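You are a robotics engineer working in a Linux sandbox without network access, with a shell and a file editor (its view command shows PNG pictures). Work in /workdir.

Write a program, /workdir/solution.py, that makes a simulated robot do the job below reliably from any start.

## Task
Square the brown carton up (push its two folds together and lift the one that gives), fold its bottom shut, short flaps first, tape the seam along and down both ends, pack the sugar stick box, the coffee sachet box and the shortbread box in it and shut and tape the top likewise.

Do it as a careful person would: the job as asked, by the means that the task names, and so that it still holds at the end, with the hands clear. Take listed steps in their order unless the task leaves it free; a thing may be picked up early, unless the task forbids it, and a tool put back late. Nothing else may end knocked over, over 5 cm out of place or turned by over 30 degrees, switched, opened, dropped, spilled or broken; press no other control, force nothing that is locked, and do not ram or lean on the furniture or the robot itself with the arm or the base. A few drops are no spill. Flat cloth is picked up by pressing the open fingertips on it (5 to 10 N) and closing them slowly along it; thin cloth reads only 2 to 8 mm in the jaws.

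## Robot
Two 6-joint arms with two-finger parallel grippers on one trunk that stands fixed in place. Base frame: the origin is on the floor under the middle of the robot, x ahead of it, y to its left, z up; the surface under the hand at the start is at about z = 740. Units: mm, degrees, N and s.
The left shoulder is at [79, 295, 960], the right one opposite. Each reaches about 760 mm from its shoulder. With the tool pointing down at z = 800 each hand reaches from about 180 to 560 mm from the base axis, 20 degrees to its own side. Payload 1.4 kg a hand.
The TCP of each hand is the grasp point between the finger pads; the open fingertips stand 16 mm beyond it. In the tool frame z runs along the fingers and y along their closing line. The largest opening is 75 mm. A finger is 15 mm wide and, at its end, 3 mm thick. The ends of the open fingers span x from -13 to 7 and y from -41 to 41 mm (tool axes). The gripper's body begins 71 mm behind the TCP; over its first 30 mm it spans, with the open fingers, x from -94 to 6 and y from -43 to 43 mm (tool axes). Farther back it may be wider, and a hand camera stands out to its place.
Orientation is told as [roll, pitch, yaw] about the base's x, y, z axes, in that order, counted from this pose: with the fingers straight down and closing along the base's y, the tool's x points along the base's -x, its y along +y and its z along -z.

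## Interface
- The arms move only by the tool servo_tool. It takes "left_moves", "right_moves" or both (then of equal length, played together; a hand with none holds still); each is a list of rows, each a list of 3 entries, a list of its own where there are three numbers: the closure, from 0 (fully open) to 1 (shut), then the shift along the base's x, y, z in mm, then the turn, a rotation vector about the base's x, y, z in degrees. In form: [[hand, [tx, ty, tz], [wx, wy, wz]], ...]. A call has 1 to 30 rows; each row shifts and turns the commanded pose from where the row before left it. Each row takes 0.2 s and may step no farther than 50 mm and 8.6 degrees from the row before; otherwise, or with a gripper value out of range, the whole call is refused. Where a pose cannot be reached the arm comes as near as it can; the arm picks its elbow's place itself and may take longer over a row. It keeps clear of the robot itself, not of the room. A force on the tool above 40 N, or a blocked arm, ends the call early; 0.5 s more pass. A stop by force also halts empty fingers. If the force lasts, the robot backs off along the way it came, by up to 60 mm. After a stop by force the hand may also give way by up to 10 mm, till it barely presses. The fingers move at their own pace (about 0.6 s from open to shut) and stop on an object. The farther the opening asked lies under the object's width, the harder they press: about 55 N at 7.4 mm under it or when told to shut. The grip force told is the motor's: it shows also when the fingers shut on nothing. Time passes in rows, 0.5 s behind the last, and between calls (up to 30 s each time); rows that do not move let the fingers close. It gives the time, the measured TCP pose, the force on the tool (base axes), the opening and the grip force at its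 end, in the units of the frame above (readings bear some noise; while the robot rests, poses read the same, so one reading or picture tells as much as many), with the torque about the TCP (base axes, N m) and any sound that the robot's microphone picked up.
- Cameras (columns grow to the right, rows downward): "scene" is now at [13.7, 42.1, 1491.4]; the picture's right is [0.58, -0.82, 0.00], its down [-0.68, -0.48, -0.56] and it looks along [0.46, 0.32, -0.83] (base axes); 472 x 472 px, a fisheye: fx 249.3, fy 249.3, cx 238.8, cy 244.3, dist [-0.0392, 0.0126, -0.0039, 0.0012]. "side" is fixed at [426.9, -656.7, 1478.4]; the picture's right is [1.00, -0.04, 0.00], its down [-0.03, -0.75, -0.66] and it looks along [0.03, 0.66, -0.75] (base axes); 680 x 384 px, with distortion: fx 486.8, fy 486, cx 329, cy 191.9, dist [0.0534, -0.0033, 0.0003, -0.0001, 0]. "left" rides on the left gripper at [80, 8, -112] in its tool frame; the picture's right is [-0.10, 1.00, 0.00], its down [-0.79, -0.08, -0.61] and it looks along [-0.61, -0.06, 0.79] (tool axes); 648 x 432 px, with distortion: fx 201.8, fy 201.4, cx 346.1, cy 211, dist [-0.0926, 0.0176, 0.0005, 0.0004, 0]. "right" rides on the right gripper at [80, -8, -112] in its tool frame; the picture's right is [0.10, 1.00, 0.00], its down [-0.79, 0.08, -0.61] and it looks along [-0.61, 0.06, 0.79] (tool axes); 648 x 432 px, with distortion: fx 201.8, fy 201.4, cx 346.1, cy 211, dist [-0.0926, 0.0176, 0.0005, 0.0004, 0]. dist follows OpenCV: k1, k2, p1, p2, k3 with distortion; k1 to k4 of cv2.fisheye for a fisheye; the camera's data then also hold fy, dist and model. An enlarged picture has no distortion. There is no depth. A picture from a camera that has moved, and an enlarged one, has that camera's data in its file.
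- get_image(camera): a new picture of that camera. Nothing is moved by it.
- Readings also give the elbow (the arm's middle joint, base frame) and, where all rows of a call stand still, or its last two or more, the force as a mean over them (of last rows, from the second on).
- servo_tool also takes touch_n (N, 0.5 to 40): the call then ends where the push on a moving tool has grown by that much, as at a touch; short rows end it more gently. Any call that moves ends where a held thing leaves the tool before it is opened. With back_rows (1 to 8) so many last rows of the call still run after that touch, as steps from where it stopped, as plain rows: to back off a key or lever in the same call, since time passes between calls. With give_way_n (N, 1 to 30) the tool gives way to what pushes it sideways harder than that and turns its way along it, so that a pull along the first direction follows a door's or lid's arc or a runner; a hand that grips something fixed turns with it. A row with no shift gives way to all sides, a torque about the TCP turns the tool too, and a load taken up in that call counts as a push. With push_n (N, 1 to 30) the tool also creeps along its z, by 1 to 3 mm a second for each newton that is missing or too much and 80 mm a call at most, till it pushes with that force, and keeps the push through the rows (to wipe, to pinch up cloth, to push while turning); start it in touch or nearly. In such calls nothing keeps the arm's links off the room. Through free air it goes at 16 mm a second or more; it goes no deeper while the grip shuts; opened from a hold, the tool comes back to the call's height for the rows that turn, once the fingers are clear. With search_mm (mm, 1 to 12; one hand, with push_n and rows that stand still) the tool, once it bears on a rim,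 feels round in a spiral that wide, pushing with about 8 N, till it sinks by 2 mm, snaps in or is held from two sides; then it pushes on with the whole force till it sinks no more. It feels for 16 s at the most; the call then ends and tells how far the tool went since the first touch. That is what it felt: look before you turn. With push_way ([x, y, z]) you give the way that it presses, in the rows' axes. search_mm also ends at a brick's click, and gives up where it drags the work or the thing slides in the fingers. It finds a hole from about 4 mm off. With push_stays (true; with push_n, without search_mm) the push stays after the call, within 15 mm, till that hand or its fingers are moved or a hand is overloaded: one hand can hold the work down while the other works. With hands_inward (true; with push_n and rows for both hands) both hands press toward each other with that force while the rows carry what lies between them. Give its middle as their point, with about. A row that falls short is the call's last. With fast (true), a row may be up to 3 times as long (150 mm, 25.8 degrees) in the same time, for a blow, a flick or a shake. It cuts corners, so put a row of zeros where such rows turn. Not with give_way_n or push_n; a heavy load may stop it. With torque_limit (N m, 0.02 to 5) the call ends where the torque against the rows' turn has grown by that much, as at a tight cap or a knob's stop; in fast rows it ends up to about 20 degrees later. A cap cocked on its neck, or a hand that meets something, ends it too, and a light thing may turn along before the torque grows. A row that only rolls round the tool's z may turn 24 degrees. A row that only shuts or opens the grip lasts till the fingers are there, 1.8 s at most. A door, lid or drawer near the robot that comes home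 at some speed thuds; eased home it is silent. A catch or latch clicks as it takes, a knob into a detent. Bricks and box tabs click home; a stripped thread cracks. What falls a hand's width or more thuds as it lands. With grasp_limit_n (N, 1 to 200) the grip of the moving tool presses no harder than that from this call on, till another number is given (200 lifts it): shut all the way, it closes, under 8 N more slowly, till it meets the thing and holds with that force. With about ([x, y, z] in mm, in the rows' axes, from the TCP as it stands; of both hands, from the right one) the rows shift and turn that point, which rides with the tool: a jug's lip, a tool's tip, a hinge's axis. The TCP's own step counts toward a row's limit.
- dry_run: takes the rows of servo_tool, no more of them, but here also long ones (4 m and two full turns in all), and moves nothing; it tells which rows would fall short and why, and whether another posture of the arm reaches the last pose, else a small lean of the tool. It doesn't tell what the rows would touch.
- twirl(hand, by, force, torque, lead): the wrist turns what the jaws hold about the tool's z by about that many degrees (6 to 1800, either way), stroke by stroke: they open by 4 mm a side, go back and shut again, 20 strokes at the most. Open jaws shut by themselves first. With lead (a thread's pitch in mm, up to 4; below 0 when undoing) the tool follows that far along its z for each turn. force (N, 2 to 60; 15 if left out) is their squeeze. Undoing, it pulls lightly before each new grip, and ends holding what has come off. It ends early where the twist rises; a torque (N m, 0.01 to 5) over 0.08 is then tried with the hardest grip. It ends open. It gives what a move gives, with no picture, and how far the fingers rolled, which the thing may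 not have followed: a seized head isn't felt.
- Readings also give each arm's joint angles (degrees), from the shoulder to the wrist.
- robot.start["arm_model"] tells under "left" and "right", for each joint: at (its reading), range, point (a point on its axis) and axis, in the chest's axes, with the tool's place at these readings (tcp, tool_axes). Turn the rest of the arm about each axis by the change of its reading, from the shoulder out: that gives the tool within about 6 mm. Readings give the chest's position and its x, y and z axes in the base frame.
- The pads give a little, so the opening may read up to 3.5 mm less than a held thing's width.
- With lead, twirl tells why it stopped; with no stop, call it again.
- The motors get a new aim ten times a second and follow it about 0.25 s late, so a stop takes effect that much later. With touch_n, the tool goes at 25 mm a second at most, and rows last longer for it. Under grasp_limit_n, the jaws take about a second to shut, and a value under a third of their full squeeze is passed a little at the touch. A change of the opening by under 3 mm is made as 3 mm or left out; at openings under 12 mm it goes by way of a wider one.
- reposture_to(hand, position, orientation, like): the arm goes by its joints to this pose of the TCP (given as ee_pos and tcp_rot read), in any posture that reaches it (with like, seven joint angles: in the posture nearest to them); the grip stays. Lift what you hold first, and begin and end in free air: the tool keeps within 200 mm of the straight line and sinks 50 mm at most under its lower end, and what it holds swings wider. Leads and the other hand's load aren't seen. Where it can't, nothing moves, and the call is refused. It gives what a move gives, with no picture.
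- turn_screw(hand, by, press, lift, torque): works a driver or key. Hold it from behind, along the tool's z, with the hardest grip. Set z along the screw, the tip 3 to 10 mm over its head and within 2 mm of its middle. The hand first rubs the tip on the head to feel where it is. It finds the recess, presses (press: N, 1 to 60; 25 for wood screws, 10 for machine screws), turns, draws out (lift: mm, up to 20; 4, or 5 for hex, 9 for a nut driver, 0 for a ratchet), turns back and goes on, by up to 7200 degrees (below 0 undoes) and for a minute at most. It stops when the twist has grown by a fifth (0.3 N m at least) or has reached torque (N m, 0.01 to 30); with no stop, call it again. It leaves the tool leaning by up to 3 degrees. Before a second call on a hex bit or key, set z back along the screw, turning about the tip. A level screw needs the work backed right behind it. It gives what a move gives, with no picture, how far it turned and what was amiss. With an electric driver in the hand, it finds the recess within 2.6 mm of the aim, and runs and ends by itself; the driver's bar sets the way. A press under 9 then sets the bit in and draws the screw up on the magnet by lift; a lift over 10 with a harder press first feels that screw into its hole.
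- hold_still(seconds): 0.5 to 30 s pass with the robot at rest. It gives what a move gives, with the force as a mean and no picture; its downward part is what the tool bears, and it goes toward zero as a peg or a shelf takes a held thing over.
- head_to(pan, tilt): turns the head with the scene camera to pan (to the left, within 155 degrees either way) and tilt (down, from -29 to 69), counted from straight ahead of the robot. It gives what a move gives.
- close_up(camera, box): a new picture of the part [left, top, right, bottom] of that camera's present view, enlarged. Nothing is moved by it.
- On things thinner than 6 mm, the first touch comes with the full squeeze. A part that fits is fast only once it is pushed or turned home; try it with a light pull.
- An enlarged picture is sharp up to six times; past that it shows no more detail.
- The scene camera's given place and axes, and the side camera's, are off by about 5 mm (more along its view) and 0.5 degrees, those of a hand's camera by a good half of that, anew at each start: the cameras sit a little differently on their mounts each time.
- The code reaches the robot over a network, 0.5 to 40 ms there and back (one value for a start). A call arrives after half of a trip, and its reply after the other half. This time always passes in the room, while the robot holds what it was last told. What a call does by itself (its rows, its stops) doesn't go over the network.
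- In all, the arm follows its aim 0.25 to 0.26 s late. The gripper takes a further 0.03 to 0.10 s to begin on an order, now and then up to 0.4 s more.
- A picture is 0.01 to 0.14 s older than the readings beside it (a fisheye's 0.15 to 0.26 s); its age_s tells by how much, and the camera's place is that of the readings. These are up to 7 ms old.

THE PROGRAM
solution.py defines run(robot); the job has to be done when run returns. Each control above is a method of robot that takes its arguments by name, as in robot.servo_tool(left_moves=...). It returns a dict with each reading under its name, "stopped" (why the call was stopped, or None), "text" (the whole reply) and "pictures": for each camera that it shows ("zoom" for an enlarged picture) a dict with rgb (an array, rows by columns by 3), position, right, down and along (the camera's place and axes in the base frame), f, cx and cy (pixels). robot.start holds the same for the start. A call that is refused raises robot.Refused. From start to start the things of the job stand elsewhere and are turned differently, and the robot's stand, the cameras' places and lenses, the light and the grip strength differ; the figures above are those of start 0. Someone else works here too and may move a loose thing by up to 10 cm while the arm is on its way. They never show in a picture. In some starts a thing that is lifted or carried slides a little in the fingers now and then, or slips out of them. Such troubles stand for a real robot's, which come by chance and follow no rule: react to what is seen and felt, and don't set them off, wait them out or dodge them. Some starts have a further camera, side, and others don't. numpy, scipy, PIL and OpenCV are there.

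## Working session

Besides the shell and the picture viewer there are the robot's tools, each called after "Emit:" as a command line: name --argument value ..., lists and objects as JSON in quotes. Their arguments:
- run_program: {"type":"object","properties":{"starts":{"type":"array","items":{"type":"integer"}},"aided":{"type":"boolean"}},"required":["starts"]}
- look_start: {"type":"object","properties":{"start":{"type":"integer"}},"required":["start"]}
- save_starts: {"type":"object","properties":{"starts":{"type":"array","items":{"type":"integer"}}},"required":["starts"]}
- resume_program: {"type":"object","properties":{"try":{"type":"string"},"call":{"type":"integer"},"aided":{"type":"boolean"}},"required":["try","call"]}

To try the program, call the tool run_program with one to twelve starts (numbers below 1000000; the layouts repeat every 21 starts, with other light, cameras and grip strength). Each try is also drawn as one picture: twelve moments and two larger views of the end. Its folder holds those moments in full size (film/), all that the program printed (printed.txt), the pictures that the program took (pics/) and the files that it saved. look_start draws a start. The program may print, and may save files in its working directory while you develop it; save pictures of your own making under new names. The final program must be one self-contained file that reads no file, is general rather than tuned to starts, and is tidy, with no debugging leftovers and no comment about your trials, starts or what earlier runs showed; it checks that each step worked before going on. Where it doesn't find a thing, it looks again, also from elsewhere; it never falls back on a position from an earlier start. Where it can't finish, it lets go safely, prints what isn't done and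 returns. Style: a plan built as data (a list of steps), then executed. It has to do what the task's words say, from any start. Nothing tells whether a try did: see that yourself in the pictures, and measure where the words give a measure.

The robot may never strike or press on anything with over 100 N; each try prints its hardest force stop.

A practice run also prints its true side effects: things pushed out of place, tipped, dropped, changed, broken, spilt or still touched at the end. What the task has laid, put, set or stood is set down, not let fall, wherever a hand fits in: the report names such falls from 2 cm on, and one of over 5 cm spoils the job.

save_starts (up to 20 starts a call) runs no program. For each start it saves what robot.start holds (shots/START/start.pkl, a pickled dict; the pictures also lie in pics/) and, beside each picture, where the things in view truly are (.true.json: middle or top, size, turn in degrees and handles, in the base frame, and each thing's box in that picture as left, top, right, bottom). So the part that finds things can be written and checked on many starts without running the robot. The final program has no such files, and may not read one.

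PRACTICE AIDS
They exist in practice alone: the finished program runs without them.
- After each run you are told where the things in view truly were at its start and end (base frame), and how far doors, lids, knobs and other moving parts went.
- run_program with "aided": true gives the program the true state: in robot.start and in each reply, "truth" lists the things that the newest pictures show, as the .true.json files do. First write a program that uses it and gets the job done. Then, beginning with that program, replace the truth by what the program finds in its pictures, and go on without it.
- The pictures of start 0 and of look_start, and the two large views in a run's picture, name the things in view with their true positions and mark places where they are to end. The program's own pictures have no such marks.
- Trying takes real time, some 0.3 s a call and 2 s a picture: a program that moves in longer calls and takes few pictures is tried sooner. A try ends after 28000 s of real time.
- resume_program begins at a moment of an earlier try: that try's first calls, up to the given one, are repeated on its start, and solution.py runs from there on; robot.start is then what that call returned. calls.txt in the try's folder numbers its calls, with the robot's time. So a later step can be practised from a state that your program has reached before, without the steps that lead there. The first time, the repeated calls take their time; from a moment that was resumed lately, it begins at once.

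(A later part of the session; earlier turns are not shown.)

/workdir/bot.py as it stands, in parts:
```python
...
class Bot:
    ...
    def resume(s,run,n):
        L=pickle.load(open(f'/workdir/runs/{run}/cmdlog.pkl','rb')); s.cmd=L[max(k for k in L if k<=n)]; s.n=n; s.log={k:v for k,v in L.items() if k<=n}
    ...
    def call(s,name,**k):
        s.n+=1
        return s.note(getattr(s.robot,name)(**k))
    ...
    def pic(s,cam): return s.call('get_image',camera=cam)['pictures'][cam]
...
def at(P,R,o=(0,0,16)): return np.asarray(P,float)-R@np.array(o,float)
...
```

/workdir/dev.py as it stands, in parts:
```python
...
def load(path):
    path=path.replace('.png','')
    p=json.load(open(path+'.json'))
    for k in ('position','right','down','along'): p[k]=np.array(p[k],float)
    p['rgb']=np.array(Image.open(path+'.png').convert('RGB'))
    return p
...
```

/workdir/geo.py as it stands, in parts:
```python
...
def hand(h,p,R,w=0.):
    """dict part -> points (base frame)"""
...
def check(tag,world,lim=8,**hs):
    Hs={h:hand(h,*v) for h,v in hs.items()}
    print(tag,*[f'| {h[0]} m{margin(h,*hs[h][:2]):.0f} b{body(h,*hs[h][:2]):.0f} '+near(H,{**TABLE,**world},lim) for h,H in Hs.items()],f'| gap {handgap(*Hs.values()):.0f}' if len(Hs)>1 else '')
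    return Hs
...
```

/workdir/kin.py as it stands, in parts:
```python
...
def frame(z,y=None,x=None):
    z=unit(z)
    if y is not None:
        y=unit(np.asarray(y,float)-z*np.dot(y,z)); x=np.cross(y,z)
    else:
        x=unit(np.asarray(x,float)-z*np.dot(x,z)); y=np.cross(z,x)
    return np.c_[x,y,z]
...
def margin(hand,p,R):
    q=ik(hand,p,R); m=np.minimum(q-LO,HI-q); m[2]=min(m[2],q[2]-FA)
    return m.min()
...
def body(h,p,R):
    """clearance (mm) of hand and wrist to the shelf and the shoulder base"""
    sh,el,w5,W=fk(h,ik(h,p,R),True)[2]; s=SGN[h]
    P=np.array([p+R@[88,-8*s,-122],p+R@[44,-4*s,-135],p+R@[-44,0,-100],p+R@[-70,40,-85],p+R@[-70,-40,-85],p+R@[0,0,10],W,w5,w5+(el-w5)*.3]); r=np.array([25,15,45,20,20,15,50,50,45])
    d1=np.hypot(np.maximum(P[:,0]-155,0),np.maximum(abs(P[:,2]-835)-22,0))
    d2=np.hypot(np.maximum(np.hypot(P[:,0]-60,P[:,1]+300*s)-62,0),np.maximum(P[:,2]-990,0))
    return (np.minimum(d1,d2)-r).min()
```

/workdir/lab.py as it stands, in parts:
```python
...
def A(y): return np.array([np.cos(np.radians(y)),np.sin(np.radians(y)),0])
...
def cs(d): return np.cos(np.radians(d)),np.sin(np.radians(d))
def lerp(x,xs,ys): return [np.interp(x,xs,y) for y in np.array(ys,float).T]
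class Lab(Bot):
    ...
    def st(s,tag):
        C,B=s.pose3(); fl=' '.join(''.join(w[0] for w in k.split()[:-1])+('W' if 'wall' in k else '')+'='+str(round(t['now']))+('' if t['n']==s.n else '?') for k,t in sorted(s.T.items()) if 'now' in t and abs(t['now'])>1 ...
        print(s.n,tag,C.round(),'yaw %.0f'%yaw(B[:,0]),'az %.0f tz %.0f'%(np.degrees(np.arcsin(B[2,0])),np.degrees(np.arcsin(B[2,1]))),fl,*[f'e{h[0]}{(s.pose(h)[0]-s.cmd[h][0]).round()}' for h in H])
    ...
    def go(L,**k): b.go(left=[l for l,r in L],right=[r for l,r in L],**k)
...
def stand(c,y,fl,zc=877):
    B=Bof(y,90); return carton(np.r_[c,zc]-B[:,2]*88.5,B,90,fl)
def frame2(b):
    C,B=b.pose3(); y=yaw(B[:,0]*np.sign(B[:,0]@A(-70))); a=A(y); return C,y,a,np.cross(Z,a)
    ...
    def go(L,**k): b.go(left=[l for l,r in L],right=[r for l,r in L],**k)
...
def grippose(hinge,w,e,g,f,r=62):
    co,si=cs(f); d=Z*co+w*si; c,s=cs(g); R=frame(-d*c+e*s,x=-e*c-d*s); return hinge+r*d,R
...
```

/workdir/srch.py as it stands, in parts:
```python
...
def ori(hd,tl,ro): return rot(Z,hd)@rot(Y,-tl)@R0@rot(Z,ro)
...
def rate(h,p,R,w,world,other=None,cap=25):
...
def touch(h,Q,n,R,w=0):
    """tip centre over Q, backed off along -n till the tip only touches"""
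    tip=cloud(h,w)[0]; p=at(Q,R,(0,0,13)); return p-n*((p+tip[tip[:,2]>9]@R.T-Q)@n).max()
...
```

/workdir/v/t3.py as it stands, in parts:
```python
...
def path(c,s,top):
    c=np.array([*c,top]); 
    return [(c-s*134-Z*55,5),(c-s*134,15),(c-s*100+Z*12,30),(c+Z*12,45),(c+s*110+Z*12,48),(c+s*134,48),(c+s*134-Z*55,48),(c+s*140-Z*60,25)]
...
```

View /workdir/start0/pics/000_side.png

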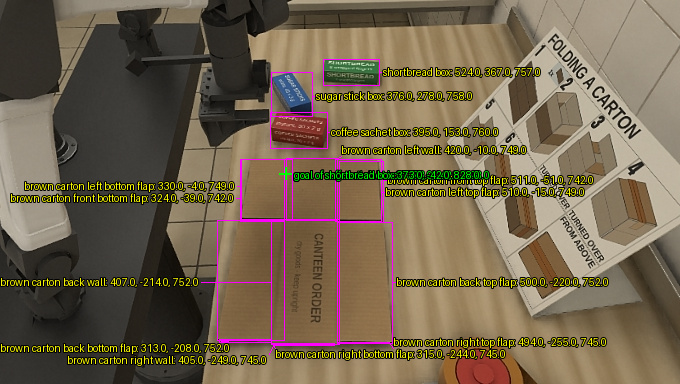

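```bash
cd /workdir; cat runs/040_start1/printed.txt | tail -12; cat runs/040_start1/calls.txt | tail -6 | cut -c1-150; cat > v/t12.py <<'E'
import sys; sys.path.insert(0,'/workdir')
from lab import *
from srch import sd,cloud,armpts
import itertools
def wedge(a,pitch,lean,yw=0):
    n=np.cross(Z,a)
    return rot(a,pitch)@rot(n,lean)@rot(Z,yw)@frame(-Z,x=a)
def base(C,a,u,g,f=0,r=62):
    n=np.cross(Z,a); co,si=cs(f); d=Z*co-n*si; c,s=cs(g)
    return C+85*n+51*Z+r*d+u*a, frame(-d*c+a*s,y=n*co+Z*si)
if __name__=='__main__':
  a=A(-70); print(wedge(a,20,24)[:,2],a)
  for c,y in (((400,-110),-75),((380,-100),-80),((400,-140),-70),((370,-150),-70),((370,-60),-80)):
    a=A(y); n=np.cross(Z,a); C=np.r_[c,877]
    for u,g in ((-20,45),(-70,45),(-70,55)):
        print(c,y,u,g,'base',[round(margin('left',*base(C,a,u,g,f))) for f in (0,20,40,60)])
    L=base(C,a,-70,50)
    for sg in (1,-1):
        out=[]
        for f in (0,30,60,90,120,150):
            co,si=cs(f); w=-sg*a; d=Z*co+w*si; m=-w*co+Z*si
            fl={'rb':f} if sg>0 else {'rb':88,'lb':f}
            W=stand(c,y,fl); W.pop('rb' if sg>0 else 'lb'); bb=None
            for pitch,lean,no,yw in itertools.product((0,10,20,30),(15,24,35,50),(0,-25),(0,-20)):
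                if f>=120 and lean!=24: continue
                R=wedge(a,pitch,lean,yw); p=touch('right',C+sg*118*a+47*Z+66*d+2*m+no*n,-m,R)
                s=rate('right',p,R,0,W,L)
                if bb is None or s>bb[0]+.5: bb=(round(s),pitch,lean,no,yw)
            out.append(bb)
        print('   ',sg,out)
E
python3 v/t12.py
```

```text
       [-0.1,  0.8, -0.6],
       [-0.5, -0.6, -0.6]]), 1]}
36 start [466. -18. 828.] yaw -87 az 0 tz 0 lW=94 el[ 3. -0. -0.] er[-2. -1.  0.]
37 before [466. -18. 828.] yaw -87 az 0 tz 0 lW=94 el[ 2. -0.  4.] er[-2. -1.  0.]
38 in [466. -18. 828.] yaw -87 az 0 tz 0 lW=94 el[-1.  2. -0.] er[-2. -1.  0.]
39 hooked [545. -16. 865.] yaw -93 az 0 tz -19 ft=2 lW=88 el[-3.  1. -2.] er[-2. -1.  0.]
40 shut [547. -15. 876.] yaw -94 az 0 tz -25 bb=-3 ft=2 lW=88 el[-4.  1. -5.] er[-2. -1.  0.]
2.7
41 half [490. -63. 908.] yaw -76 az 3 tz -55 bb=-2 lW=87 el[-0.  4. -3.] er[-2. -1.  0.]
42 turned [ 417. -117.  887.] yaw -57 az 6 tz -84 bb=4 ft=3 lW=80 el[1. 5. 3.] er[-2. -1.  0.]
43 down [ 420. -120.  884.] yaw -57 az 4 tz -86 bb=4 lW=80 el[ 5. -2. 26.] er[-2. -1.  0.]
44 free [ 422. -124.  876.] yaw -56 az 0 tz -90 lW=80 el[ 1. -1. -1.] er[-2. -1.  1.]
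41 171.1 s servo_tool
42 174.0 s servo_tool
43 175.4 s servo_tool
44 177.5 s servo_tool
45 177.6 s get_image
46 177.6 s get_image
[ 0.2  0.5 -0.9] [ 0.3 -0.9  0. ]
(400, -110) -75 -20 45 base [41, 64, 73, 59]
(400, -110) -75 -70 45 base [45, 67, 62, 47]
(400, -110) -75 -70 55 base [52, 67, 54, 41]
    1 [(25, 20, 15, 0, -20), (25, 20, 15, 0, 0), (23, 10, 15, 0, 0), (25, 10, 15, 0, 0), (24, 10, 24, 0, -20), (15, 0, 24, 0, 0)]
    -1 [(25, 10, 24, -25, 0), (25, 0, 50, 0, 0), (25, 0, 50, 0, 0), (25, 0, 35, 0, 0), (23, 10, 24, 0, -20), (12, 0, 24, -25, 0)]
(380, -100) -80 -20 45 base [40, 65, 68, 53]
(380, -100) -80 -70 45 base [43, 66, 57, 42]
(380, -100) -80 -70 55 base [49, 62, 50, 36]
    1 [(25, 20, 15, 0, 0), (25, 20, 15, 0, 0), (25, 10, 15, 0, 0), (25, 10, 15, 0, 0), (25, 0, 24, 0, 0), (15, 0, 24, 0, 0)]
    -1 [(25, 10, 24, -25, 0), (25, 0, 50, 0, 0), (25, 0, 35, -25, 0), (25, 0, 35, 0, 0), (23, 10, 24, 0, -20), (12, 0, 24, -25, 0)]
(400, -140) -70 -20 45 base [39, 62, 74, 59]
(400, -140) -70 -70 45 base [50, 67, 68, 55]
(400, -140) -70 -70 55 base [59, 72, 58, 48]
    1 [(25, 30, 15, 0, -20), (25, 20, 15, 0, -20), (22, 20, 15, 0, -20), (25, 10, 15, 0, -20), (24, 10, 24, 0, -20), (15, 0, 24, 0, 0)]
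    -1 [(25, 10, 24, -25, 0), (25, 10, 24, -25, 0), (25, 10, 35, 0, 0), (25, 10, 24, 0, 0), (23, 10, 24, 0, -20), (12, 0, 24, -25, 0)]
(370, -150) -70 -20 45 base [48, 64, 70, 55]
(370, -150) -70 -70 45 base [53, 69, 66, 54]
(370, -150) -70 -70 55 base [62, 68, 56, 46]
    1 [(25, 30, 15, 0, -20), (25, 20, 15, 0, -20), (22, 20, 15, 0, -20), (25, 10, 15, 0, -20), (24, 10, 24, 0, -20), (15, 0, 24, 0, 0)]
    -1 [(25, 10, 24, -25, 0), (25, 10, 24, -25, 0), (25, 10, 35, 0, 0), (25, 10, 24, 0, 0), (23, 10, 24, 0, -20), (12, 0, 24, -25, 0)]
(370, -60) -80 -20 45 base [43, 66, 59, 43]
(370, -60) -80 -70 45 base [43, 67, 49, 33]
(370, -60) -80 -70 55 base [46, 59, 43, 28]
    1 [(25, 20, 15, 0, 0), (25, 20, 15, 0, 0), (25, 10, 15, 0, 0), (25, 0, 35, 0, 0), (25, 0, 24, 0, 0), (15, 0, 24, 0, 0)]
    -1 [(25, 10, 24, -25, 0), (25, 0, 50, 0, 0), (25, 0, 35, -25, 0), (25, 0, 35, 0, 0), (23, 10, 24, 0, -20), (12, 0, 24, -25, 0)]
```

```bash
cd /workdir; cat >> lab.py <<'E'
def wedge(a,pitch,lean,yw=0):
    n=np.cross(Z,a)
    return rot(a,pitch)@rot(n,lean)@rot(Z,yw)@frame(-Z,x=a)
def base(C,a,u,g,f=0,r=62):
    n=np.cross(Z,a); co,si=cs(f); d=Z*co-n*si; c,s=cs(g)
    return C+86*n+51*Z+r*d+u*a, frame(-d*c+a*s,y=n*co+Z*si)
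OUT=np.array([[x,y,z] for z in np.linspace(16,-40,29) for k in [(16-z)/81] for x in (-8-86*k,7-k) for y in (-3-6*k,3+6*k)])
def press(h,hinge,w,f,r,R,F,off=0,g=1):
    """shut fingers against a flap folded f degrees, tip r from its hinge"""
    co,si=cs(f); d=Z*co+w*si; m=-w*co+Z*si
    p=at(hinge+r*d,R); P=p+OUT@R.T-hinge; on=P@d<86
    p=p+m*(3.5+off-(P[on]@m).min()); i=np.argmin(P[on]@m); rr=(P[on]@d)[i]
    return (*ff(h,p,R,-m*F*72/rr,o=OUT[on][i]),g)
def shortX(b,sg,C,a,fmax=150,hold=15,back=True,no=0):
    n=np.cross(Z,a); fs=(0,30,60,90,120,150)
    def P(f,F,off=0):
        r,pi,le=lerp(f,fs,[(68,20,24),(66,20,24),(62,14,24),(62,10,24),(64,6,24),(70,0,24)] if sg>0 else [(66,10,30),(64,10,30),(62,10,30),(62,10,28),(64,6,24),(70,0,24)])
        return press('right',C+sg*116.5*a+47*Z+no*n*(1-f/200),-sg*a,f,r,wedge(a,pi,le),F,off)
    p,R,_=P(0,0,25); R2=wedge(a,25,35); top=p+Z*50
    b.go(right=[(top,R2,1),(p,R,1)],step=35,turn=8); b.st('beside')
    b.go(right=[P(0,0,4),P(5,1.5),P(15,4.5),P(30,4.5)],step=8); b.st(30)
    for f0 in range(60,fmax,30): b.go(right=[P(f0-20,4.5),P(f0-10,4.5),P(f0,4.5)],step=10); b.st(f0)
    b.go(right=[P(fmax-20,4.5),P(fmax-10,4.5),P(fmax,4.5)],step=10); b.st(fmax)
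    if hold: b.call('hold_still',seconds=hold); b.st('held')
    if back: b.go(right=[P(f,0,4) for f in np.linspace(fmax,fmax*.55,5)]+[P(fmax*.5,0,20)],step=12); b.st('released')
E
cat > solution.py <<'E'
import sys; sys.path.insert(0,'/workdir')
from lab import *
def run(robot):
    b=Lab(robot); b.resume('040_start1',45)
    C,y,a,n=frame2(b); Cb=np.array(b.T['back wall']['centre'])-86.7*n; Cb[2]=877
    p,R=base(Cb,a,-70,50)
    b.go(left=[(p-R[:,2]*60,R,0),(p,R,0)],step=20,turn=8); b.go(left=[(p,R,.5),(p,R,1)]); b.st('gripped')
    C=np.array([400,-120,877.]); a=A(-72)
    b.go(left=(*base(C,a,-70,50),1),step=10,turn=3); b.st('placed')
    b.go(right=(np.array([330,-330,1040.]),wedge(a,25,35),1),step=40,turn=8)
    shortX(b,1,C,a)
    b.go(right=(C+Z*130,wedge(a,20,35),1))
    b.go(right=(C+Z*175-a*60,wedge(a,15,45),1))
    shortX(b,-1,C,a,no=-15)
    b.pic('scene'); b.st('rest')
E
```

```text
(no output)
```

Emit:
resume_program --try "040_start1" --call 45 --aided true

```text
start 1: the program ran to its end; ended at 245 s after 23 calls; force stops 0; side effects: order carton back bottom is still touched; order carton right bottom is still touched; picture: runs/053_start1/film.png
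truly, at the start (base frame, mm): brown carton middle [471.0, -60.0, 742.0], turned -88.0 degrees; sugar stick box middle [330.0, 179.0, 758.0], turned 31.0 degrees; brown carton inside top [427.0, -62.0, 828.0], turned -88.0 degrees; coffee sachet box middle [462.0, 197.0, 760.0], turned -97.0 degrees; shortbread box middle [582.0, 190.0, 757.0], turned 12.0 degrees; brown carton left bottom flap middle [380.0, -29.0, 749.0], turned to 0.0 degrees (shut 90.0, open 0.0); brown carton front bottom flap middle [377.0, -64.0, 742.0], turned to 0.0 degrees (shut 90.0, open 0.0); brown carton back bottom flap middle [384.0, -234.0, 752.0], turned to 0.0 degrees (shut 90.0, open 0.0); brown carton left wall middle [470.0, -25.0, 749.0], turned to 2.0 degrees (shut 90.0, open 0.0); brown carton right bottom flap middle [390.0, -269.0, 745.0], turned to -0.0 degrees (shut 90.0, open 0.0); brown carton back wall middle [478.0, -230.0, 752.0], turned to 178.0 degrees (shut 90.0, open 0.0); brown carton left top flap middle [559.0, -21.0, 749.0], turned to 0.0 degrees (shut 90.0, open 0.0); brown carton right wall middle [480.0, -265.0, 745.0], turned to 2.0 degrees (shut 90.0, open 0.0); brown carton front top flap middle [565.0, -56.0, 742.0], turned to 0.0 degrees (shut 90.0, open 0.0); brown carton back top flap middle [572.0, -226.0, 752.0], turned to 0.0 degrees (shut 90.0, open 0.0); brown carton right top flap middle [570.0, -261.0, 745.0], turned to -0.0 degrees (shut 90.0, open 0.0)
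truly, at the end (base frame, mm): brown carton middle [369.0, 31.0, 876.0], turned -71.0 degrees; sugar stick box middle [330.0, 179.0, 758.0], turned 31.0 degrees; coffee sachet box middle [462.0, 198.0, 760.0], turned -96.0 degrees; shortbread box middle [582.0, 190.0, 757.0], turned 12.0 degrees; brown carton back bottom flap middle [488.0, -92.0, 970.0], turned to 2.1 degrees (shut 90.0, open 0.0); brown carton front bottom flap middle [369.0, 31.0, 970.0], turned to 0.1 degrees (shut 90.0, open 0.0); brown carton right bottom flap middle [466.0, -145.0, 966.0], turned to -0.7 degrees (shut 90.0, open 0.0); brown carton back wall middle [489.0, -91.0, 876.0], turned to 155.8 degrees (shut 90.0, open 0.0); brown carton right wall middle [467.0, -145.0, 876.0], turned to 24.2 degrees (shut 90.0, open 0.0); brown carton left bottom flap middle [391.0, 85.0, 966.0], turned to 0.0 degrees (shut 90.0, open 0.0); brown carton left wall middle [392.0, 85.0, 876.0], turned to 24.2 degrees (shut 90.0, open 0.0); brown carton front top flap middle [366.0, 30.0, 783.0], turned to -4.3 degrees (shut 90.0, open 0.0); brown carton right top flap middle [466.0, -145.0, 786.0], turned to -1.1 degrees (shut 90.0, open 0.0); brown carton back top flap middle [489.0, -92.0, 783.0], turned to 1.1 degrees (shut 90.0, open 0.0); brown carton left top flap middle [392.0, 85.0, 786.0], turned to -0.0 degrees (shut 90.0, open 0.0); leaflet middle [819.0, -107.0, 873.0], turned -82.0 degrees
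truly, parts that move: brown carton left bottom flap turns from 90 (shut) to 0 (open) degrees: 0 at the start, 0 to 0 on the way, 0 at the end; brown carton front bottom flap turns from 90 (shut) to 0 (open) degrees: 0 at the start, 0 to 0.2 on the way, 0.1 at the end; brown carton back bottom flap turns from 90 (shut) to 0 (open) degrees: 0 at the start, 0 to 2.1 on the way, 2.1 at the end; brown carton left wall turns from 90 (shut) to 0 (open) degrees: 2 at the start, 2 to 84.1 on the way, 24.2 at the end; brown carton right bottom flap turns from 90 (shut) to 0 (open) degrees: -0 at the start, -0.7 to 4.3 on the way, -0.7 at the end; brown carton back wall turns from 90 (shut) to 0 (open) degrees: 178 at the start, 95.9 to 178 on the way, 155.8 at the end; brown carton left top flap turns from 90 (shut) to 0 (open) degrees: 0 at the start, 0 to 0 on the way, -0 at the end; brown carton right wall turns from 90 (shut) to 0 (open) degrees: 2 at the start, 2 to 84.1 on the way, 24.2 at the end
  49.2 -145.8]
!!  None ['right hand out of reach, approached as far as the arm can: row 10 (row 10: joint 6 at its end (1 is at the shoulder); short by 5.0 mm and 7.0 degrees)']
!! margin  right -6.2 4 7 [  -9.4   16.7   72.5   87.4   48.  -124.2]
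!!  None ['right hand out of reach, approached as far as the arm can: row 2 (row 2: joint 6 at its end (1 is at the shoulder); short by 8.0 mm and 2.0 degrees)']
50 beside [ 395. -117.  877.] yaw -73 az 0 tz -90 bb=2 lW=84 el[-3. -1.  2.] er[0. 0. 0.]
51 30 [396. -85. 877.] yaw -71 az 0 tz -90 lW=64 rb=4 el[-2.  1.  2.] er[  1. -11.  -3.]
52 60 [402. -62. 876.] yaw -71 az 0 tz -90 lW=48 rb=2 el[-1.  2.  2.] er[ 5. -3.  5.]
53 90 [408. -52. 876.] yaw -72 az 0 tz -90 ft=-2 lW=42 el[-1.  2.  2.] er[ 1.  1. 11.]
54 120 [412. -50. 876.] yaw -71 az 0 tz -90 bt=4 ft=-6 lW=40 el[1. 3. 2.] er[-0. 16. 35.]
55 150 [420. -39. 876.] yaw -72 az -0 tz -89 bb=2 lW=32 el[2. 3. 2.] er[-1.  2.  1.]
56 held [420. -39. 876.] yaw -72 az -0 tz -89 bb=2 lW=32 el[2. 3. 2.] er[-1.  2.  1.]
57 released [423. -36. 876.] yaw -72 az -0 tz -89 bb=2 lW=29 el[2. 3. 2.] er[ 2.  2. -5.]
!!  None ['right hand out of reach, approached as far as the arm can: row 5 (row 5: the arm would meet the other arm; short by 9.0 mm and 3.0 degrees)']
60 beside [424. -34. 877.] yaw -72 az 0 tz -89 bb=2 lW=28 el[2. 3. 2.] er[0. 0. 0.]
61 30 [424. -34. 877.] yaw -72 az 0 tz -89 bb=2 lW=29 el[2. 3. 2.] er[-1.  0. -4.]
62 60 [424. -34. 877.] yaw -72 az 0 tz -89 bb=2 lW=29 el[2. 3. 2.] er[-0. -1. -2.]
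63 90 [425. -34. 877.] yaw -72 az 0 tz -89 bb=2 lW=28 el[3. 3. 2.] er[4. 1. 8.]
!!  None ['right hand out of reach, approached as far as the arm can: row 4 (row 4: the arm would meet the other arm; short by 6.0 mm and 1.0 degrees)']
64 120 [428. -31. 876.] yaw -72 az -0 tz -89 bb=2 ft=-4 lW=25 el[3. 3. 2.] er[0. 0. 0.]
!!  None ['right hand out of reach, approached as far as the arm can: row 1 (row 1: the arm would meet the other arm; short by 9.0 mm and 1.0 degrees)']
65 150 [429. -30. 876.] yaw -72 az 0 tz -90 bb=2 ft=-4 lW=24 el[3. 3. 2.] er[0. 0. 0.]
66 held [429. -30. 876.] yaw -72 az 0 tz -90 bb=2 ft=-4 lW=24 el[3. 3. 2.] er[0. 0. 0.]
!!  None ['right hand out of reach, approached as far as the arm can: row 1 (row 1: the arm would meet the other arm; short by 11.0 mm and 2.0 degrees)']
67 released [429. -30. 876.] yaw -72 az 0 tz -90 bb=2 ft=-4 lW=24 el[3. 3. 2.] er[0. 0. 0.]
68 rest [429. -30. 876.] yaw -72 az 0 tz -90 bb=2 ft=-4 lW=24 el[3. 3. 2.] er[0. 0. 0.]
```

```bash
cd /workdir
cat >> lab.py <<'E'
def wedgeL(a,pitch,lean,yw=0):
    n=np.cross(Z,a)
    return rot(a,pitch)@rot(n,-lean)@rot(Z,yw)@frame(-Z,x=-a)
E
cat > v/t13.py <<'E'
import sys; sys.path.insert(0,'/workdir')
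from lab import *
import itertools
for c,y in (((400,-110),-72),((400,-60),-72),((380,-80),-80),((400,-100),-60)):
    a=A(y); n=np.cross(Z,a); C=np.r_[c,877]; print(c,y)
    for g in (20,30,40):
        o=[]
        for f in (0,15,30,45,55):
            W=stand(c,y,{}); W.pop('rb'); p,R=grippose(C+118*a+47*Z,-a,n,g,f); o.append(round(rate('right',p,R,3,W)))
        print('  grip',g,o)
    out=[]
    for f in (0,30,60,90,120,150):
        L=grippose(C+118*a+47*Z,-a,n,30,np.interp(f,(30,90),(45,20)))
        co,si=cs(f); w=a; d=Z*co+w*si; m=-w*co+Z*si
        W=stand(c,y,{'rb':30}); W.pop('lb'); bb=None
        for pitch,lean,no,yw in itertools.product((0,10,20,30),(24,35,50,65),(0,),(0,20)):
            if f>=120 and lean!=24: continue
            R=wedgeL(a,pitch,lean,yw); p=touch('left',C-118*a+47*Z+66*d+2*m+no*n,-m,R)
            s=rate('left',p,R,0,W,L,cap=40)
            if bb is None or s>bb[0]+.5: bb=(round(s),pitch,lean,no,yw)
        out.append(bb)
    print('   left',out)
    out=[]
    for f,fb in ((25,0),(60,0),(90,0),(90,30)):
        L=base(C,a,-70,50,fb)
        co,si=cs(f); w=-a; d=Z*co+w*si; m=-w*co+Z*si
        W=stand(c,y,{'lb':88,'bb':fb}); W.pop('rb'); bb=None
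        for pitch,lean,no,yw in itertools.product((0,10,20,30),(24,35,50,65),(0,-20),(0,-20,-40)):
            R=wedge(a,pitch,lean,yw); p=touch('right',C+118*a+47*Z+66*d+2*m+no*n,-m,R)
            s=rate('right',p,R,0,W,L,cap=40)
            if bb is None or s>bb[0]+.5: bb=(round(s),pitch,lean,no,yw)
        out.append(bb)
    print('   right',out)
E
python3 v/t13.py
```

```text
(400, -110) -72
  grip 20 [25, 25, 25, 20, 12]
  grip 30 [25, 25, 25, 25, 8]
  grip 40 [25, 25, 17, 15, -8]
   left [(40, 0, 35, 0, 20), (40, 0, 65, 0, 0), (40, 0, 50, 0, 0), (40, 0, 35, 0, 0), (30, 0, 24, 0, 0), (15, 0, 24, 0, 0)]
   right [(33, 30, 24, 0, -40), (28, 20, 24, 0, -40), (27, 10, 24, 0, -20), (19, 20, 50, 0, -20)]
(400, -60) -72
  grip 20 [25, 25, 25, 20, 12]
  grip 30 [25, 25, 25, 25, 8]
  grip 40 [25, 25, 17, 15, -8]
   left [(40, 0, 50, 0, 0), (40, 0, 65, 0, 0), (40, 0, 50, 0, 0), (40, 0, 35, 0, 0), (30, 0, 24, 0, 0), (15, 0, 24, 0, 0)]
   right [(33, 30, 24, 0, -40), (28, 20, 24, 0, -40), (29, 10, 24, 0, -20), (19, 20, 50, 0, -20)]
(380, -80) -80
  grip 20 [25, 25, 21, 13, 4]
  grip 30 [25, 25, 25, 25, 8]
  grip 40 [25, 25, 17, 15, -8]
   left [(40, 0, 50, 0, 0), (40, 0, 65, 0, 0), (40, 0, 50, 0, 0), (40, 0, 35, 0, 0), (30, 0, 24, 0, 0), (15, 0, 24, 0, 0)]
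   right [(34, 30, 50, 0, -20), (29, 10, 35, 0, 0), (34, 10, 50, 0, -20), (20, 0, 24, -20, 0)]
(400, -100) -60
  grip 20 [25, 25, 25, 20, 12]
  grip 30 [25, 25, 25, 25, 8]
  grip 40 [25, 25, 17, 15, -8]
   left [(40, 0, 35, 0, 20), (40, 0, 65, 0, 0), (40, 0, 50, 0, 0), (40, 0, 35, 0, 0), (30, 0, 24, 0, 0), (15, 0, 24, 0, 0)]
   right [(28, 30, 24, 0, -40), (24, 20, 24, 0, -40), (19, 10, 24, 0, -20), (17, 10, 24, 0, -20)]
```

```bash
cd /workdir; cat >> lab.py <<'E'
def leftshort(C,a,f,F,off=0):
    r,pi,le=lerp(f,(0,30,60,90,120,150),[(62,0,55),(62,0,55),(62,0,45),(62,0,35),(64,0,26),(70,0,24)])
    return press('left',C-116.5*a+47*Z,a,f,r,wedgeL(a,pi,le),F,off)
def rightshort(C,a,f,F,off=0):
    r,pi,le,yw=lerp(f,(0,30,60,90),[(64,20,50,-30),(64,20,50,-30),(62,15,45,-20),(62,15,45,-20)])
    return press('right',C+116.5*a+47*Z-10*np.cross(Z,a),-a,f,r,wedge(a,pi,le,yw),F,off)
E
cat > solution.py <<'E'
import sys; sys.path.insert(0,'/workdir')
from lab import *
def run(robot):
    b=Lab(robot); b.resume('040_start1',45)
    b.go(left=(np.array([290,120,1040.]),ori(-56,45,30),1),step=40,turn=8)
    C,y,a,n=frame2(b)
    G=lambda C,a,f:grippose(C+118*a+47*Z,-a,np.cross(Z,a),30,f)
    p,R=G(C,a,0); b.go(right=[(p-R[:,2]*60+a*60,R,0),(p-R[:,2]*60,R,0),(p,R,0)],step=30,turn=8); b.go(right=[(p,R,.5),(p,R,1)]); b.st('gripped')
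    C=np.array([400,-90,877.]); a=A(-72); n=np.cross(Z,a)
    b.go(right=(*G(C,a,0),1),step=10,turn=3); b.st('placed')
    b.go(right=[(*G(C,a,f),1) for f in np.linspace(0,45,6)],turn=5); b.st('bent')
    P=lambda *k:leftshort(C,a,*k)
    def Q(f,F):
        p,R=G(C,a,np.interp(f,(40,90),(45,25))); return (*ff('right',p,R,-a*F*cs(min(f,180))[0],(0,0,0)),1)
    def both(L): b.go(left=[P(*k) for k in L],right=[Q(*k[:2]) for k in L],step=10)
    p,R,_=P(0,0,30); b.go(left=[(p-a*30,R,1),(p,R,1)],step=35,turn=8); b.st('beside')
    both([(0,0,4),(5,1.5),(15,4.5),(30,4.5)]); b.st(30)
    for f0 in range(60,151,30): both([(f0-20,4.5),(f0-10,4.5),(f0,4.5)]); b.st(f0)
    b.call('hold_still',seconds=15); b.st('held')
    both([(f,0,4) for f in np.linspace(150,85,5)]+[(80,0,25)]); b.st('released')
    b.pic('scene'); b.st('rest')
E
```

```text
(no output)
```

Emit:
resume_program --try "040_start1" --call 45 --aided true

```text
start 1: the program ran to its end; ended at 216 s after 14 calls; force stops 0; side effects: order carton left is still touched; order carton left bottom is still touched; order carton right bottom is still touched; picture: runs/054_start1/film.png
truly, at the start (base frame, mm): brown carton middle [471.0, -60.0, 742.0], turned -88.0 degrees; sugar stick box middle [330.0, 179.0, 758.0], turned 31.0 degrees; brown carton inside top [427.0, -62.0, 828.0], turned -88.0 degrees; coffee sachet box middle [462.0, 197.0, 760.0], turned -97.0 degrees; shortbread box middle [582.0, 190.0, 757.0], turned 12.0 degrees; brown carton left bottom flap middle [380.0, -29.0, 749.0], turned to 0.0 degrees (shut 90.0, open 0.0); brown carton front bottom flap middle [377.0, -64.0, 742.0], turned to 0.0 degrees (shut 90.0, open 0.0); brown carton back bottom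 flap middle [384.0, -234.0, 752.0], turned to 0.0 degrees (shut 90.0, open 0.0); brown carton left wall middle [470.0, -25.0, 749.0], turned to 2.0 degrees (shut 90.0, open 0.0); brown carton right bottom flap middle [390.0, -269.0, 745.0], turned to -0.0 degrees (shut 90.0, open 0.0); brown carton back wall middle [478.0, -230.0, 752.0], turned to 178.0 degrees (shut 90.0, open 0.0); brown carton left top flap middle [559.0, -21.0, 749.0], turned to 0.0 degrees (shut 90.0, open 0.0); brown carton right wall middle [480.0, -265.0, 745.0], turned to 2.0 degrees (shut 90.0, open 0.0); brown carton front top flap middle [565.0, -56.0, 742.0], turned to 0.0 degrees (shut 90.0, open 0.0); brown carton back top flap middle [572.0, -226.0, 752.0], turned to 0.0 degrees (shut 90.0, open 0.0); brown carton right top flap middle [570.0, -261.0, 745.0], turned to -0.0 degrees (shut 90.0, open 0.0)
truly, at the end (base frame, mm): brown carton middle [304.0, -157.0, 883.0], turned -62.0 degrees; sugar stick box middle [330.0, 179.0, 758.0], turned 31.0 degrees; brown carton inside top [382.0, -116.0, 924.0], turned -62.0 degrees; coffee sachet box middle [462.0, 198.0, 760.0], turned -96.0 degrees; shortbread box middle [582.0, 190.0, 757.0], turned 12.0 degrees; brown carton right bottom flap middle [440.0, -217.0, 963.0], turned to 30.7 degrees (shut 90.0, open 0.0); brown carton left bottom flap middle [338.0, -41.0, 965.0], turned to 26.8 degrees (shut 90.0, open 0.0); brown carton left wall middle [330.0, -24.0, 879.0], turned to 78.8 degrees (shut 90.0, open 0.0); brown carton right wall middle [444.0, -239.0, 879.0], turned to 78.8 degrees (shut 90.0, open 0.0); brown carton back bottom flap middle [475.0, -103.0, 970.0], turned to -4.2 degrees (shut 90.0, open 0.0); brown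 carton front bottom flap middle [305.0, -157.0, 976.0], turned to -3.3 degrees (shut 90.0, open 0.0); brown carton back wall middle [470.0, -106.0, 876.0], turned to 101.2 degrees (shut 90.0, open 0.0); brown carton left top flap middle [327.0, -25.0, 790.0], turned to -0.0 degrees (shut 90.0, open 0.0); brown carton right top flap middle [441.0, -241.0, 790.0], turned to 0.0 degrees (shut 90.0, open 0.0); brown carton back top flap middle [466.0, -108.0, 783.0], turned to 1.4 degrees (shut 90.0, open 0.0); brown carton front top flap middle [302.0, -159.0, 789.0], turned to 1.1 degrees (shut 90.0, open 0.0)
truly, parts that move: brown carton left bottom flap turns from 90 (shut) to 0 (open) degrees: 0 at the start, 0 to 26.8 on the way, 26.8 at the end; brown carton front bottom flap turns from 90 (shut) to 0 (open) degrees: 0 at the start, -3.3 to 0.2 on the way, -3.3 at the end; brown carton back bottom flap turns from 90 (shut) to 0 (open) degrees: 0 at the start, -7.3 to 1 on the way, -4.2 at the end; brown carton left wall turns from 90 (shut) to 0 (open) degrees: 2 at the start, 2 to 86.2 on the way, 78.8 at the end; brown carton right bottom flap turns from 90 (shut) to 0 (open) degrees: -0 at the start, -0 to 42.7 on the way, 30.7 at the end; brown carton back wall turns from 90 (shut) to 0 (open) degrees: 178 at the start, 93.8 to 178 on the way, 101.2 at the end; brown carton left top flap turns from 90 (shut) to 0 (open) degrees: 0 at the start, 0 to 0 on the way, -0 at the end; brown carton right wall turns from 90 (shut) to 0 (open) degrees: 2 at the start, 2 to 86.2 on the way, 78.8 at the end
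48 gripped [ 408. -134.  877.] yaw -48 az 0 tz -90 lW=86 el[ 2. -2.  4.] er[ 1. -1.  2.]
49 placed [ 379. -102.  877.] yaw -59 az 0 tz -90 lW=81 el[ 2. -2.  3.] er[ 5. -3.  2.]
50 bent [380. -97. 879.] yaw -60 az 0 tz -88 bb=-7 lW=79 rb=42 el[ 2. -2.  3.] er[4. 2. 9.]
51 beside [380. -97. 879.] yaw -60 az 0 tz -88 bb=-7 lW=79 rb=42 el[-3.  3. -2.] er[4. 2. 9.]
!!  None ['left hand out of reach, approached as far as the arm can: row 7 (row 7: the arm would meet the other arm; short by 4.0 mm and 0.0 degrees)']
52 30 [380. -96. 879.] yaw -60 az 0 tz -88 bb=-7 lb=12 lW=79 rb=43 el[0. 0. 0.] er[0. 0. 0.]
!!  stopped in row 1 (left hand): the arm was blocked (arm near the other arm); the commanded pose is now the measured one []
53 60 [382. -99. 879.] yaw -60 az 0 tz -88 bb=-7 lb=6 lW=79 rb=43 el[0. 0. 0.] er[0. 0. 0.]
54 90 [ 385. -130.  880.] yaw -62 az 0 tz -87 bb=-4 fb=-2 lb=19 lW=79 rb=31 el[-7. 21. 15.] er[  7. -23.   4.]
55 120 [ 386. -131.  880.] yaw -62 az 0 tz -88 bb=-4 fb=-3 lb=26 lW=79 rb=31 el[-1. 12. 43.] er[  7. -15.   2.]
56 150 [ 387. -130.  880.] yaw -62 az 0 tz -88 bb=-4 bt=2 fb=-3 lb=24 lW=79 rb=30 el[15. -1. 65.] er[ 7. -9.  1.]
57 held [ 388. -131.  879.] yaw -62 az 0 tz -88 bb=-4 bt=2 fb=-2 lb=24 lW=79 rb=30 el[16. -1. 65.] er[ 7. -9.  1.]
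!!  None ['left hand out of reach, approached as far as the arm can: row 8 (row 8: the arm would meet the other arm; short by 8.0 mm and 1.0 degrees)']
58 released [ 387. -132.  879.] yaw -62 az 0 tz -88 bb=-4 fb=-3 lb=27 lW=79 rb=31 el[0. 0. 0.] er[0. 0. 0.]
59 rest [ 387. -132.  879.] yaw -62 az 0 tz -88 bb=-4 fb=-3 lb=27 lW=79 rb=31 el[0. 0. 0.] er[0. 0. 0.]
```

```bash
cd /workdir; cat > v/t14.py <<'E'
import sys; sys.path.insert(0,'/workdir')
from lab import *
from geo import hand,handgap
from scipy.spatial import cKDTree
def gap(L,Rr):
    A_=hand('left',*L); B_=hand('right',*Rr)
    return sorted((round(cKDTree(P).query(Q)[0].min()),k,m) for k,P in A_.items() for m,Q in B_.items())[:4]
for run,ns in (('053_start1',(59,60,63,64,65,67)),('054_start1',(51,52,53,54,57,58))):
    L=pickle.load(open(f'runs/{run}/cmdlog.pkl','rb'))
    for n in ns:
        if n in L: print(run,n,gap(L[n]['left'][:2],L[n]['right'][:2]))
E
python3 v/t14.py
```

```text
053_start1 59 [(41, 'rail', 'f-'), (46, 'rail', 'rail'), (47, 'rail', 'f-tip'), (50, 'rail', 'f+')]
053_start1 60 [(31, 'rail', 'rail'), (33, 'wrist', 'rail'), (42, 'fore', 'rail'), (47, 'body', 'rail')]
053_start1 63 [(38, 'rail', 'rail'), (52, 'f-', 'rail'), (60, 'rail', 'wrist'), (68, 'rail', 'body')]
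053_start1 64 [(28, 'rail', 'rail'), (43, 'f-', 'rail'), (52, 'rail', 'wrist'), (58, 'rail', 'body')]
053_start1 65 [(27, 'rail', 'rail'), (42, 'f-', 'rail'), (50, 'rail', 'wrist'), (57, 'rail', 'body')]
053_start1 67 [(27, 'rail', 'rail'), (42, 'f-', 'rail'), (50, 'rail', 'wrist'), (56, 'rail', 'body')]
054_start1 51 [(83, 'f-', 'wrist'), (86, 'f+', 'wrist'), (94, 'rail', 'wrist'), (102, 'f-', 'body')]
054_start1 52 [(46, 'f-', 'wrist'), (50, 'f+', 'wrist'), (50, 'rail', 'wrist'), (62, 'f-', 'body')]
054_start1 53 [(51, 'f-', 'wrist'), (53, 'rail', 'wrist'), (55, 'f+', 'wrist'), (68, 'f-', 'body')]
054_start1 54 [(49, 'f+', 'rail'), (49, 'rail', 'rail'), (50, 'f-', 'rail'), (61, 'rail', 'wrist')]
054_start1 58 [(60, 'rail', 'wrist'), (64, 'f+', 'rail'), (64, 'f-', 'rail'), (64, 'rail', 'rail')]
```

View /workdir/runs/054_start1/film.png

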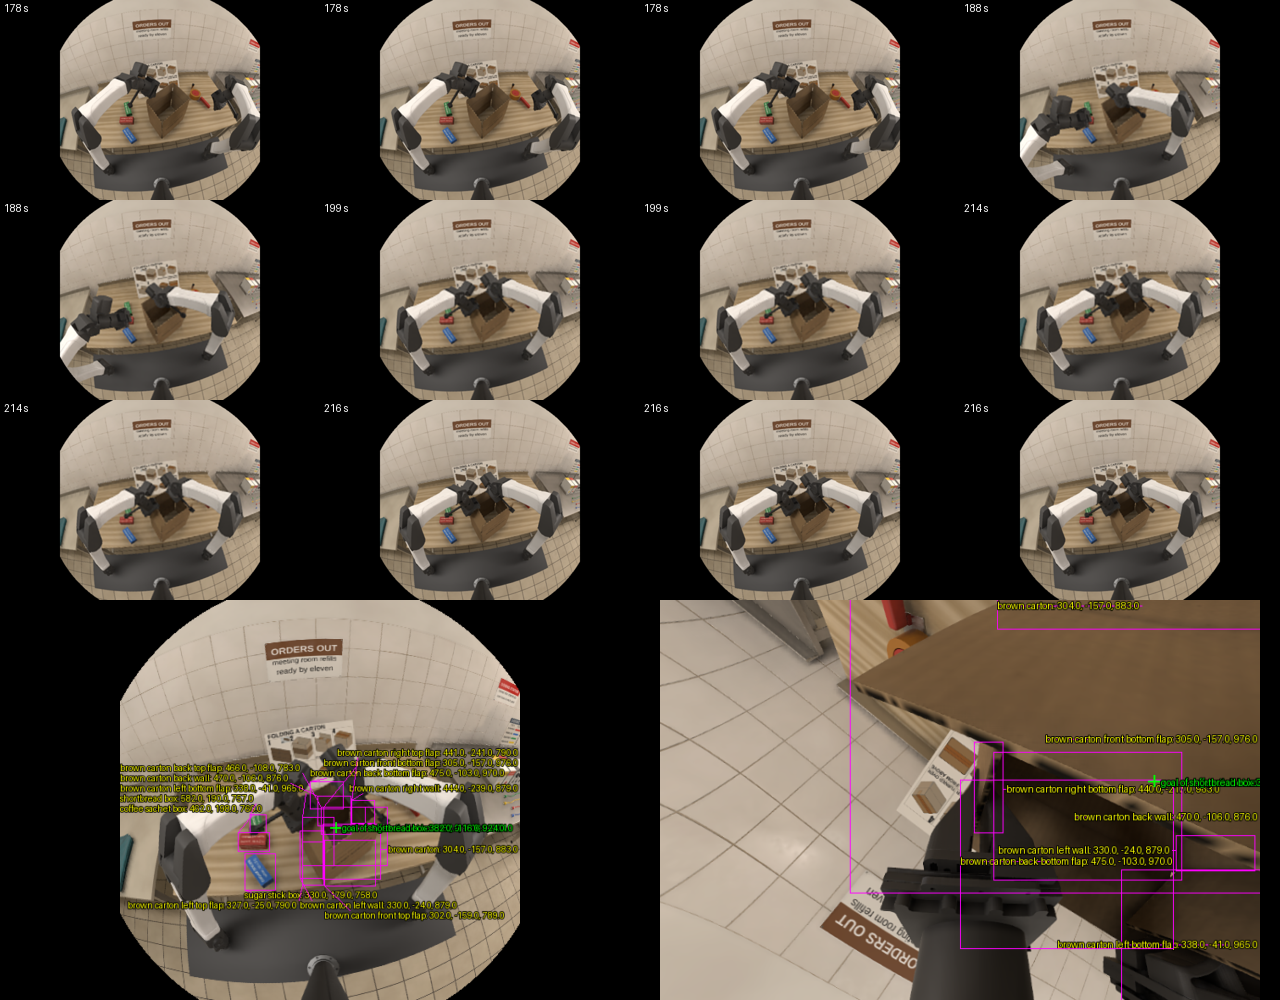

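```bash
cd /workdir
cat >> lab.py <<'E'
def gapLR(L,Rr):
    from scipy.spatial import cKDTree
    from geo import hand
    A_=hand('left',*L[:2]); B_=hand('right',*Rr[:2]); fat=lambda k:16 if k in('wrist','fore') else 0
    return min((round(cKDTree(P).query(Q)[0].min()-fat(k)-fat(m)),k,m) for k,P in A_.items() for m,Q in B_.items())
def shortR(C,a,sg,f,F,off=0):
    n=np.cross(Z,a)
    r,pi,le,no,yw=lerp(f,(0,30,60,90,120,150),[(68,25,40,48,-15),(66,25,40,48,-15),(62,20,35,42,-10),(62,12,28,25,-5),(64,5,24,10,0),(70,0,24,0,0)] if sg>0 else [(66,15,35,-15,0),(64,15,35,-15,0),(62,12,32,-15,0),(62,10,28,-12,0),(64,5,24,-12,0),(70,0,24,-12,0)])
    return press('right',C+sg*116.5*a+47*Z+no*n,-sg*a,f,r,wedge(a,pi,le,yw),F,off)
E
cat > v/t15.py <<'E'
import sys; sys.path.insert(0,'/workdir')
from lab import *
c,y=(400,-110),-65; a=A(y); n=np.cross(Z,a); C=np.r_[c,877]
for u,g,fb in ((-70,50,0),(-85,60,0),(-85,60,-12),(-95,70,0),(-95,70,-12)):
    L=base(C,a,u,g,fb); print(u,g,fb,round(margin('left',*L)),round(body('left',*L)))
    print('  grip',[gapLR(L,grippose(C+118*a+47*Z,-a,n,30,f))[0] for f in (0,30,50)])
    for sg in (1,-1):
        print('  ',sg,[(gapLR(L,shortR(C,a,sg,f,F,off))[0],round(margin('right',*shortR(C,a,sg,f,F,off)[:2]))) for f,F,off in ((0,0,25),(0,4,0),(30,5,0),(60,5,0),(90,5,0),(120,5,0),(150,5,0))])
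for sg in (1,-1):
  for f in (25,60,90,120,150):
    W=stand(c,y,{'rb':f} if sg>0 else {'rb':88,'lb':f}); check(f'{sg} {f}',W,12,right=(*shortR(C,a,sg,f,0)[:2],0))
E
python3 v/t15.py
```

```text
-70 50 0 63 252
  grip [137, 58, 36]Traceback (most recent call last):
  File "/workdir/v/t15.py", line 8, in <module>
    print('  ',sg,[(gapLR(L,shortR(C,a,sg,f,F,off))[0],round(margin('right',*shortR(C,a,sg,f,F,off)[:2]))) for f,F,off in ((0,0,25),(0,4,0),(30,5,0),(60,5,0),(90,5,0),(120,5,0),(150,5,0))])
                            ~~~~~~^^^^^^^^^^^^^^^^
  File "/workdir/lab.py", line 135, in shortR
    return press('right',C+sg*116.5*a+47*Z+no*n,-sg*a,f,r,wedge(a,pi,le,yw),F,off)
  File "/workdir/lab.py", line 105, in press
    return (*ff(h,p,R,-m*F*72/rr,o=OUT[on][i]),g)
             ~~^^^^^^^^^^^^^^^^^^^^^^^^^^^^^^^
  File "/workdir/kin.py", line 55, in ff
    assert margin(h,p,R)>0,('ik',h,p,ik(h,p,R))
           ^^^^^^^^^^^^^^^
AssertionError: ('ik', 'right', array([ 507.7, -239.7, 1003.1]), array([  -4. ,   39.5,   50.8,   92. ,   44. , -114.3]))
```

```bash
cd /workdir; cat > v/t15.py <<'E'
import sys; sys.path.insert(0,'/workdir')
from lab import *
import itertools
from srch import sd
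def pose(C,a,sg,f,r,no,R,off=0):
    n=np.cross(Z,a); hinge=C+sg*116.5*a+47*Z+no*n; w=-sg*a
    co,si=cs(f); d=Z*co+w*si; m=-w*co+Z*si
    p=at(hinge+r*d,R); P=p+OUT@R.T-hinge; on=P@d<86
    return p+m*(3.5+off-(P[on]@m).min())
for c,y in (((380,-100),-70),((400,-120),-75)):
  a=A(y); n=np.cross(Z,a); C=np.r_[c,877]; print(c,y)
  for sg,L,st in ((1,base(C,a,-85,60,0),((20,64,48,20),(30,64,48,0),(60,62,42,0),(90,62,25,0),(120,64,10,0),(150,70,0,0))),(-1,base(C,a,-85,60,-10),((0,66,-10,25),(0,66,-10,0),(30,64,-10,0),(60,62,-10,0),(90,62,-10,0),(120,64,-10,0),(150,70,-10,0)))):
    for f,r,no,off in st:
        W=stand(c,y,{'rb':f} if sg>0 else {'rb':88,'lb':f,'bb':-10}); W.pop('rb' if sg>0 else 'lb'); o=[]
        for pi,le,yw in itertools.product((0,10,20,30,40),(24,35,50) if f<120 else (24,),(0,-15,-30)):
            R=wedge(a,pi,le,yw); p=pose(C,a,sg,f,r,no,R,off); o.append((round(rate('right',p,R,0,W,cap=40)),pi,le,yw,p,R))
        o.sort(key=lambda x:-x[0]); print('  ',sg,f,[(*x[:4],gapLR(L,x[4:])[0]) for x in o[:4]])
E
python3 v/t15.py
```

```text
(380, -100) -70
   1 20 [(40, 40, 24, -30, 176), (36, 40, 35, -30, 186), (33, 30, 24, -30, 170), (30, 40, 24, -15, 180)]
   1 30 [(40, 40, 24, -30, 150), (40, 40, 35, -30, 155), (38, 30, 24, -30, 141), (35, 30, 24, -15, 145)]
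   1 60 [(40, 30, 24, -30, 119), (40, 30, 35, -30, 131), (39, 30, 24, -15, 120), (33, 20, 24, -15, 111)]
   1 90 [(36, 20, 35, -30, 121), (35, 20, 24, -30, 104), (34, 20, 35, -15, 122), (33, 20, 24, -15, 103)]
   1 120 [(32, 10, 24, -15, 95), (26, 10, 24, 0, 94), (20, 0, 24, 0, 83), (18, 20, 24, -30, 107)]
   1 150 [(19, 0, 24, 0, 98), (17, 0, 24, -15, 103), (17, 10, 24, -15, 109), (15, 10, 24, 0, 108)]
   -1 0 [(38, 20, 24, -15, 33), (37, 10, 50, -15, 37), (36, 0, 50, 0, 32), (36, 20, 24, 0, 47)]
   -1 0 [(38, 20, 24, -15, 44), (37, 10, 50, -15, 40), (36, 20, 24, 0, 58), (34, 10, 35, 0, 48)]
   -1 30 [(36, 10, 50, -15, 43), (35, 20, 24, -15, 61), (31, 10, 35, 0, 60), (31, 10, 50, 0, 64)]
   -1 60 [(29, 10, 24, -15, 37), (27, 10, 24, 0, 58), (26, 10, 35, -15, 46), (24, 0, 50, 0, 60)]
   -1 90 [(26, 0, 35, 0, 56), (25, 0, 35, -15, 42), (23, 0, 24, 0, 43), (22, 0, 24, -15, 34)]
   -1 120 [(31, 0, 24, 0, 50), (29, 0, 24, -15, 32), (20, 0, 24, -30, 18), (14, 10, 24, -15, 51)]
   -1 150 [(13, 0, 24, -30, 16), (11, 0, 24, 0, 47), (11, 0, 24, -15, 31), (7, 10, 24, 0, 64)]
(400, -120) -75
   1 20 [(40, 40, 24, -30, 176), (38, 40, 35, -30, 186), (33, 30, 24, -30, 170), (31, 30, 24, -15, 175)]
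   1 30 [(40, 40, 24, -30, 150), (40, 40, 35, -30, 155), (39, 30, 24, -30, 141), (36, 30, 24, -15, 145)]
   1 60 [(40, 30, 24, -15, 120), (40, 30, 24, -30, 119), (40, 30, 35, -30, 131), (34, 30, 35, -15, 131)]
   1 90 [(36, 20, 35, -15, 122), (36, 20, 35, -30, 121), (35, 20, 24, -30, 104), (33, 20, 24, -15, 103)]
   1 120 [(32, 10, 24, -15, 95), (27, 10, 24, 0, 94), (20, 0, 24, 0, 83), (18, 20, 24, -30, 107)]
   1 150 [(19, 0, 24, 0, 98), (17, 0, 24, -15, 103), (17, 10, 24, -15, 109), (15, 10, 24, 0, 108)]
   -1 0 [(38, 20, 24, -15, 30), (37, 10, 50, -15, 35), (36, 0, 50, 0, 29), (36, 20, 24, 0, 45)]
   -1 0 [(38, 20, 24, -15, 42), (37, 10, 50, -15, 40), (36, 20, 24, 0, 55), (34, 10, 35, 0, 46)]
   -1 30 [(36, 10, 50, -15, 43), (35, 20, 24, -15, 61), (31, 10, 35, 0, 60), (31, 10, 50, 0, 64)]
   -1 60 [(29, 10, 24, -15, 37), (27, 10, 24, 0, 58), (26, 10, 35, -15, 46), (24, 0, 50, 0, 60)]
   -1 90 [(26, 0, 35, 0, 56), (25, 0, 35, -15, 42), (23, 0, 24, 0, 43), (21, 0, 24, -15, 34)]
   -1 120 [(30, 0, 24, 0, 50), (29, 0, 24, -15, 32), (20, 0, 24, -30, 18), (14, 10, 24, -15, 51)]
   -1 150 [(13, 0, 24, -30, 16), (11, 0, 24, 0, 47), (11, 0, 24, -15, 31), (7, 10, 24, 0, 64)]
```

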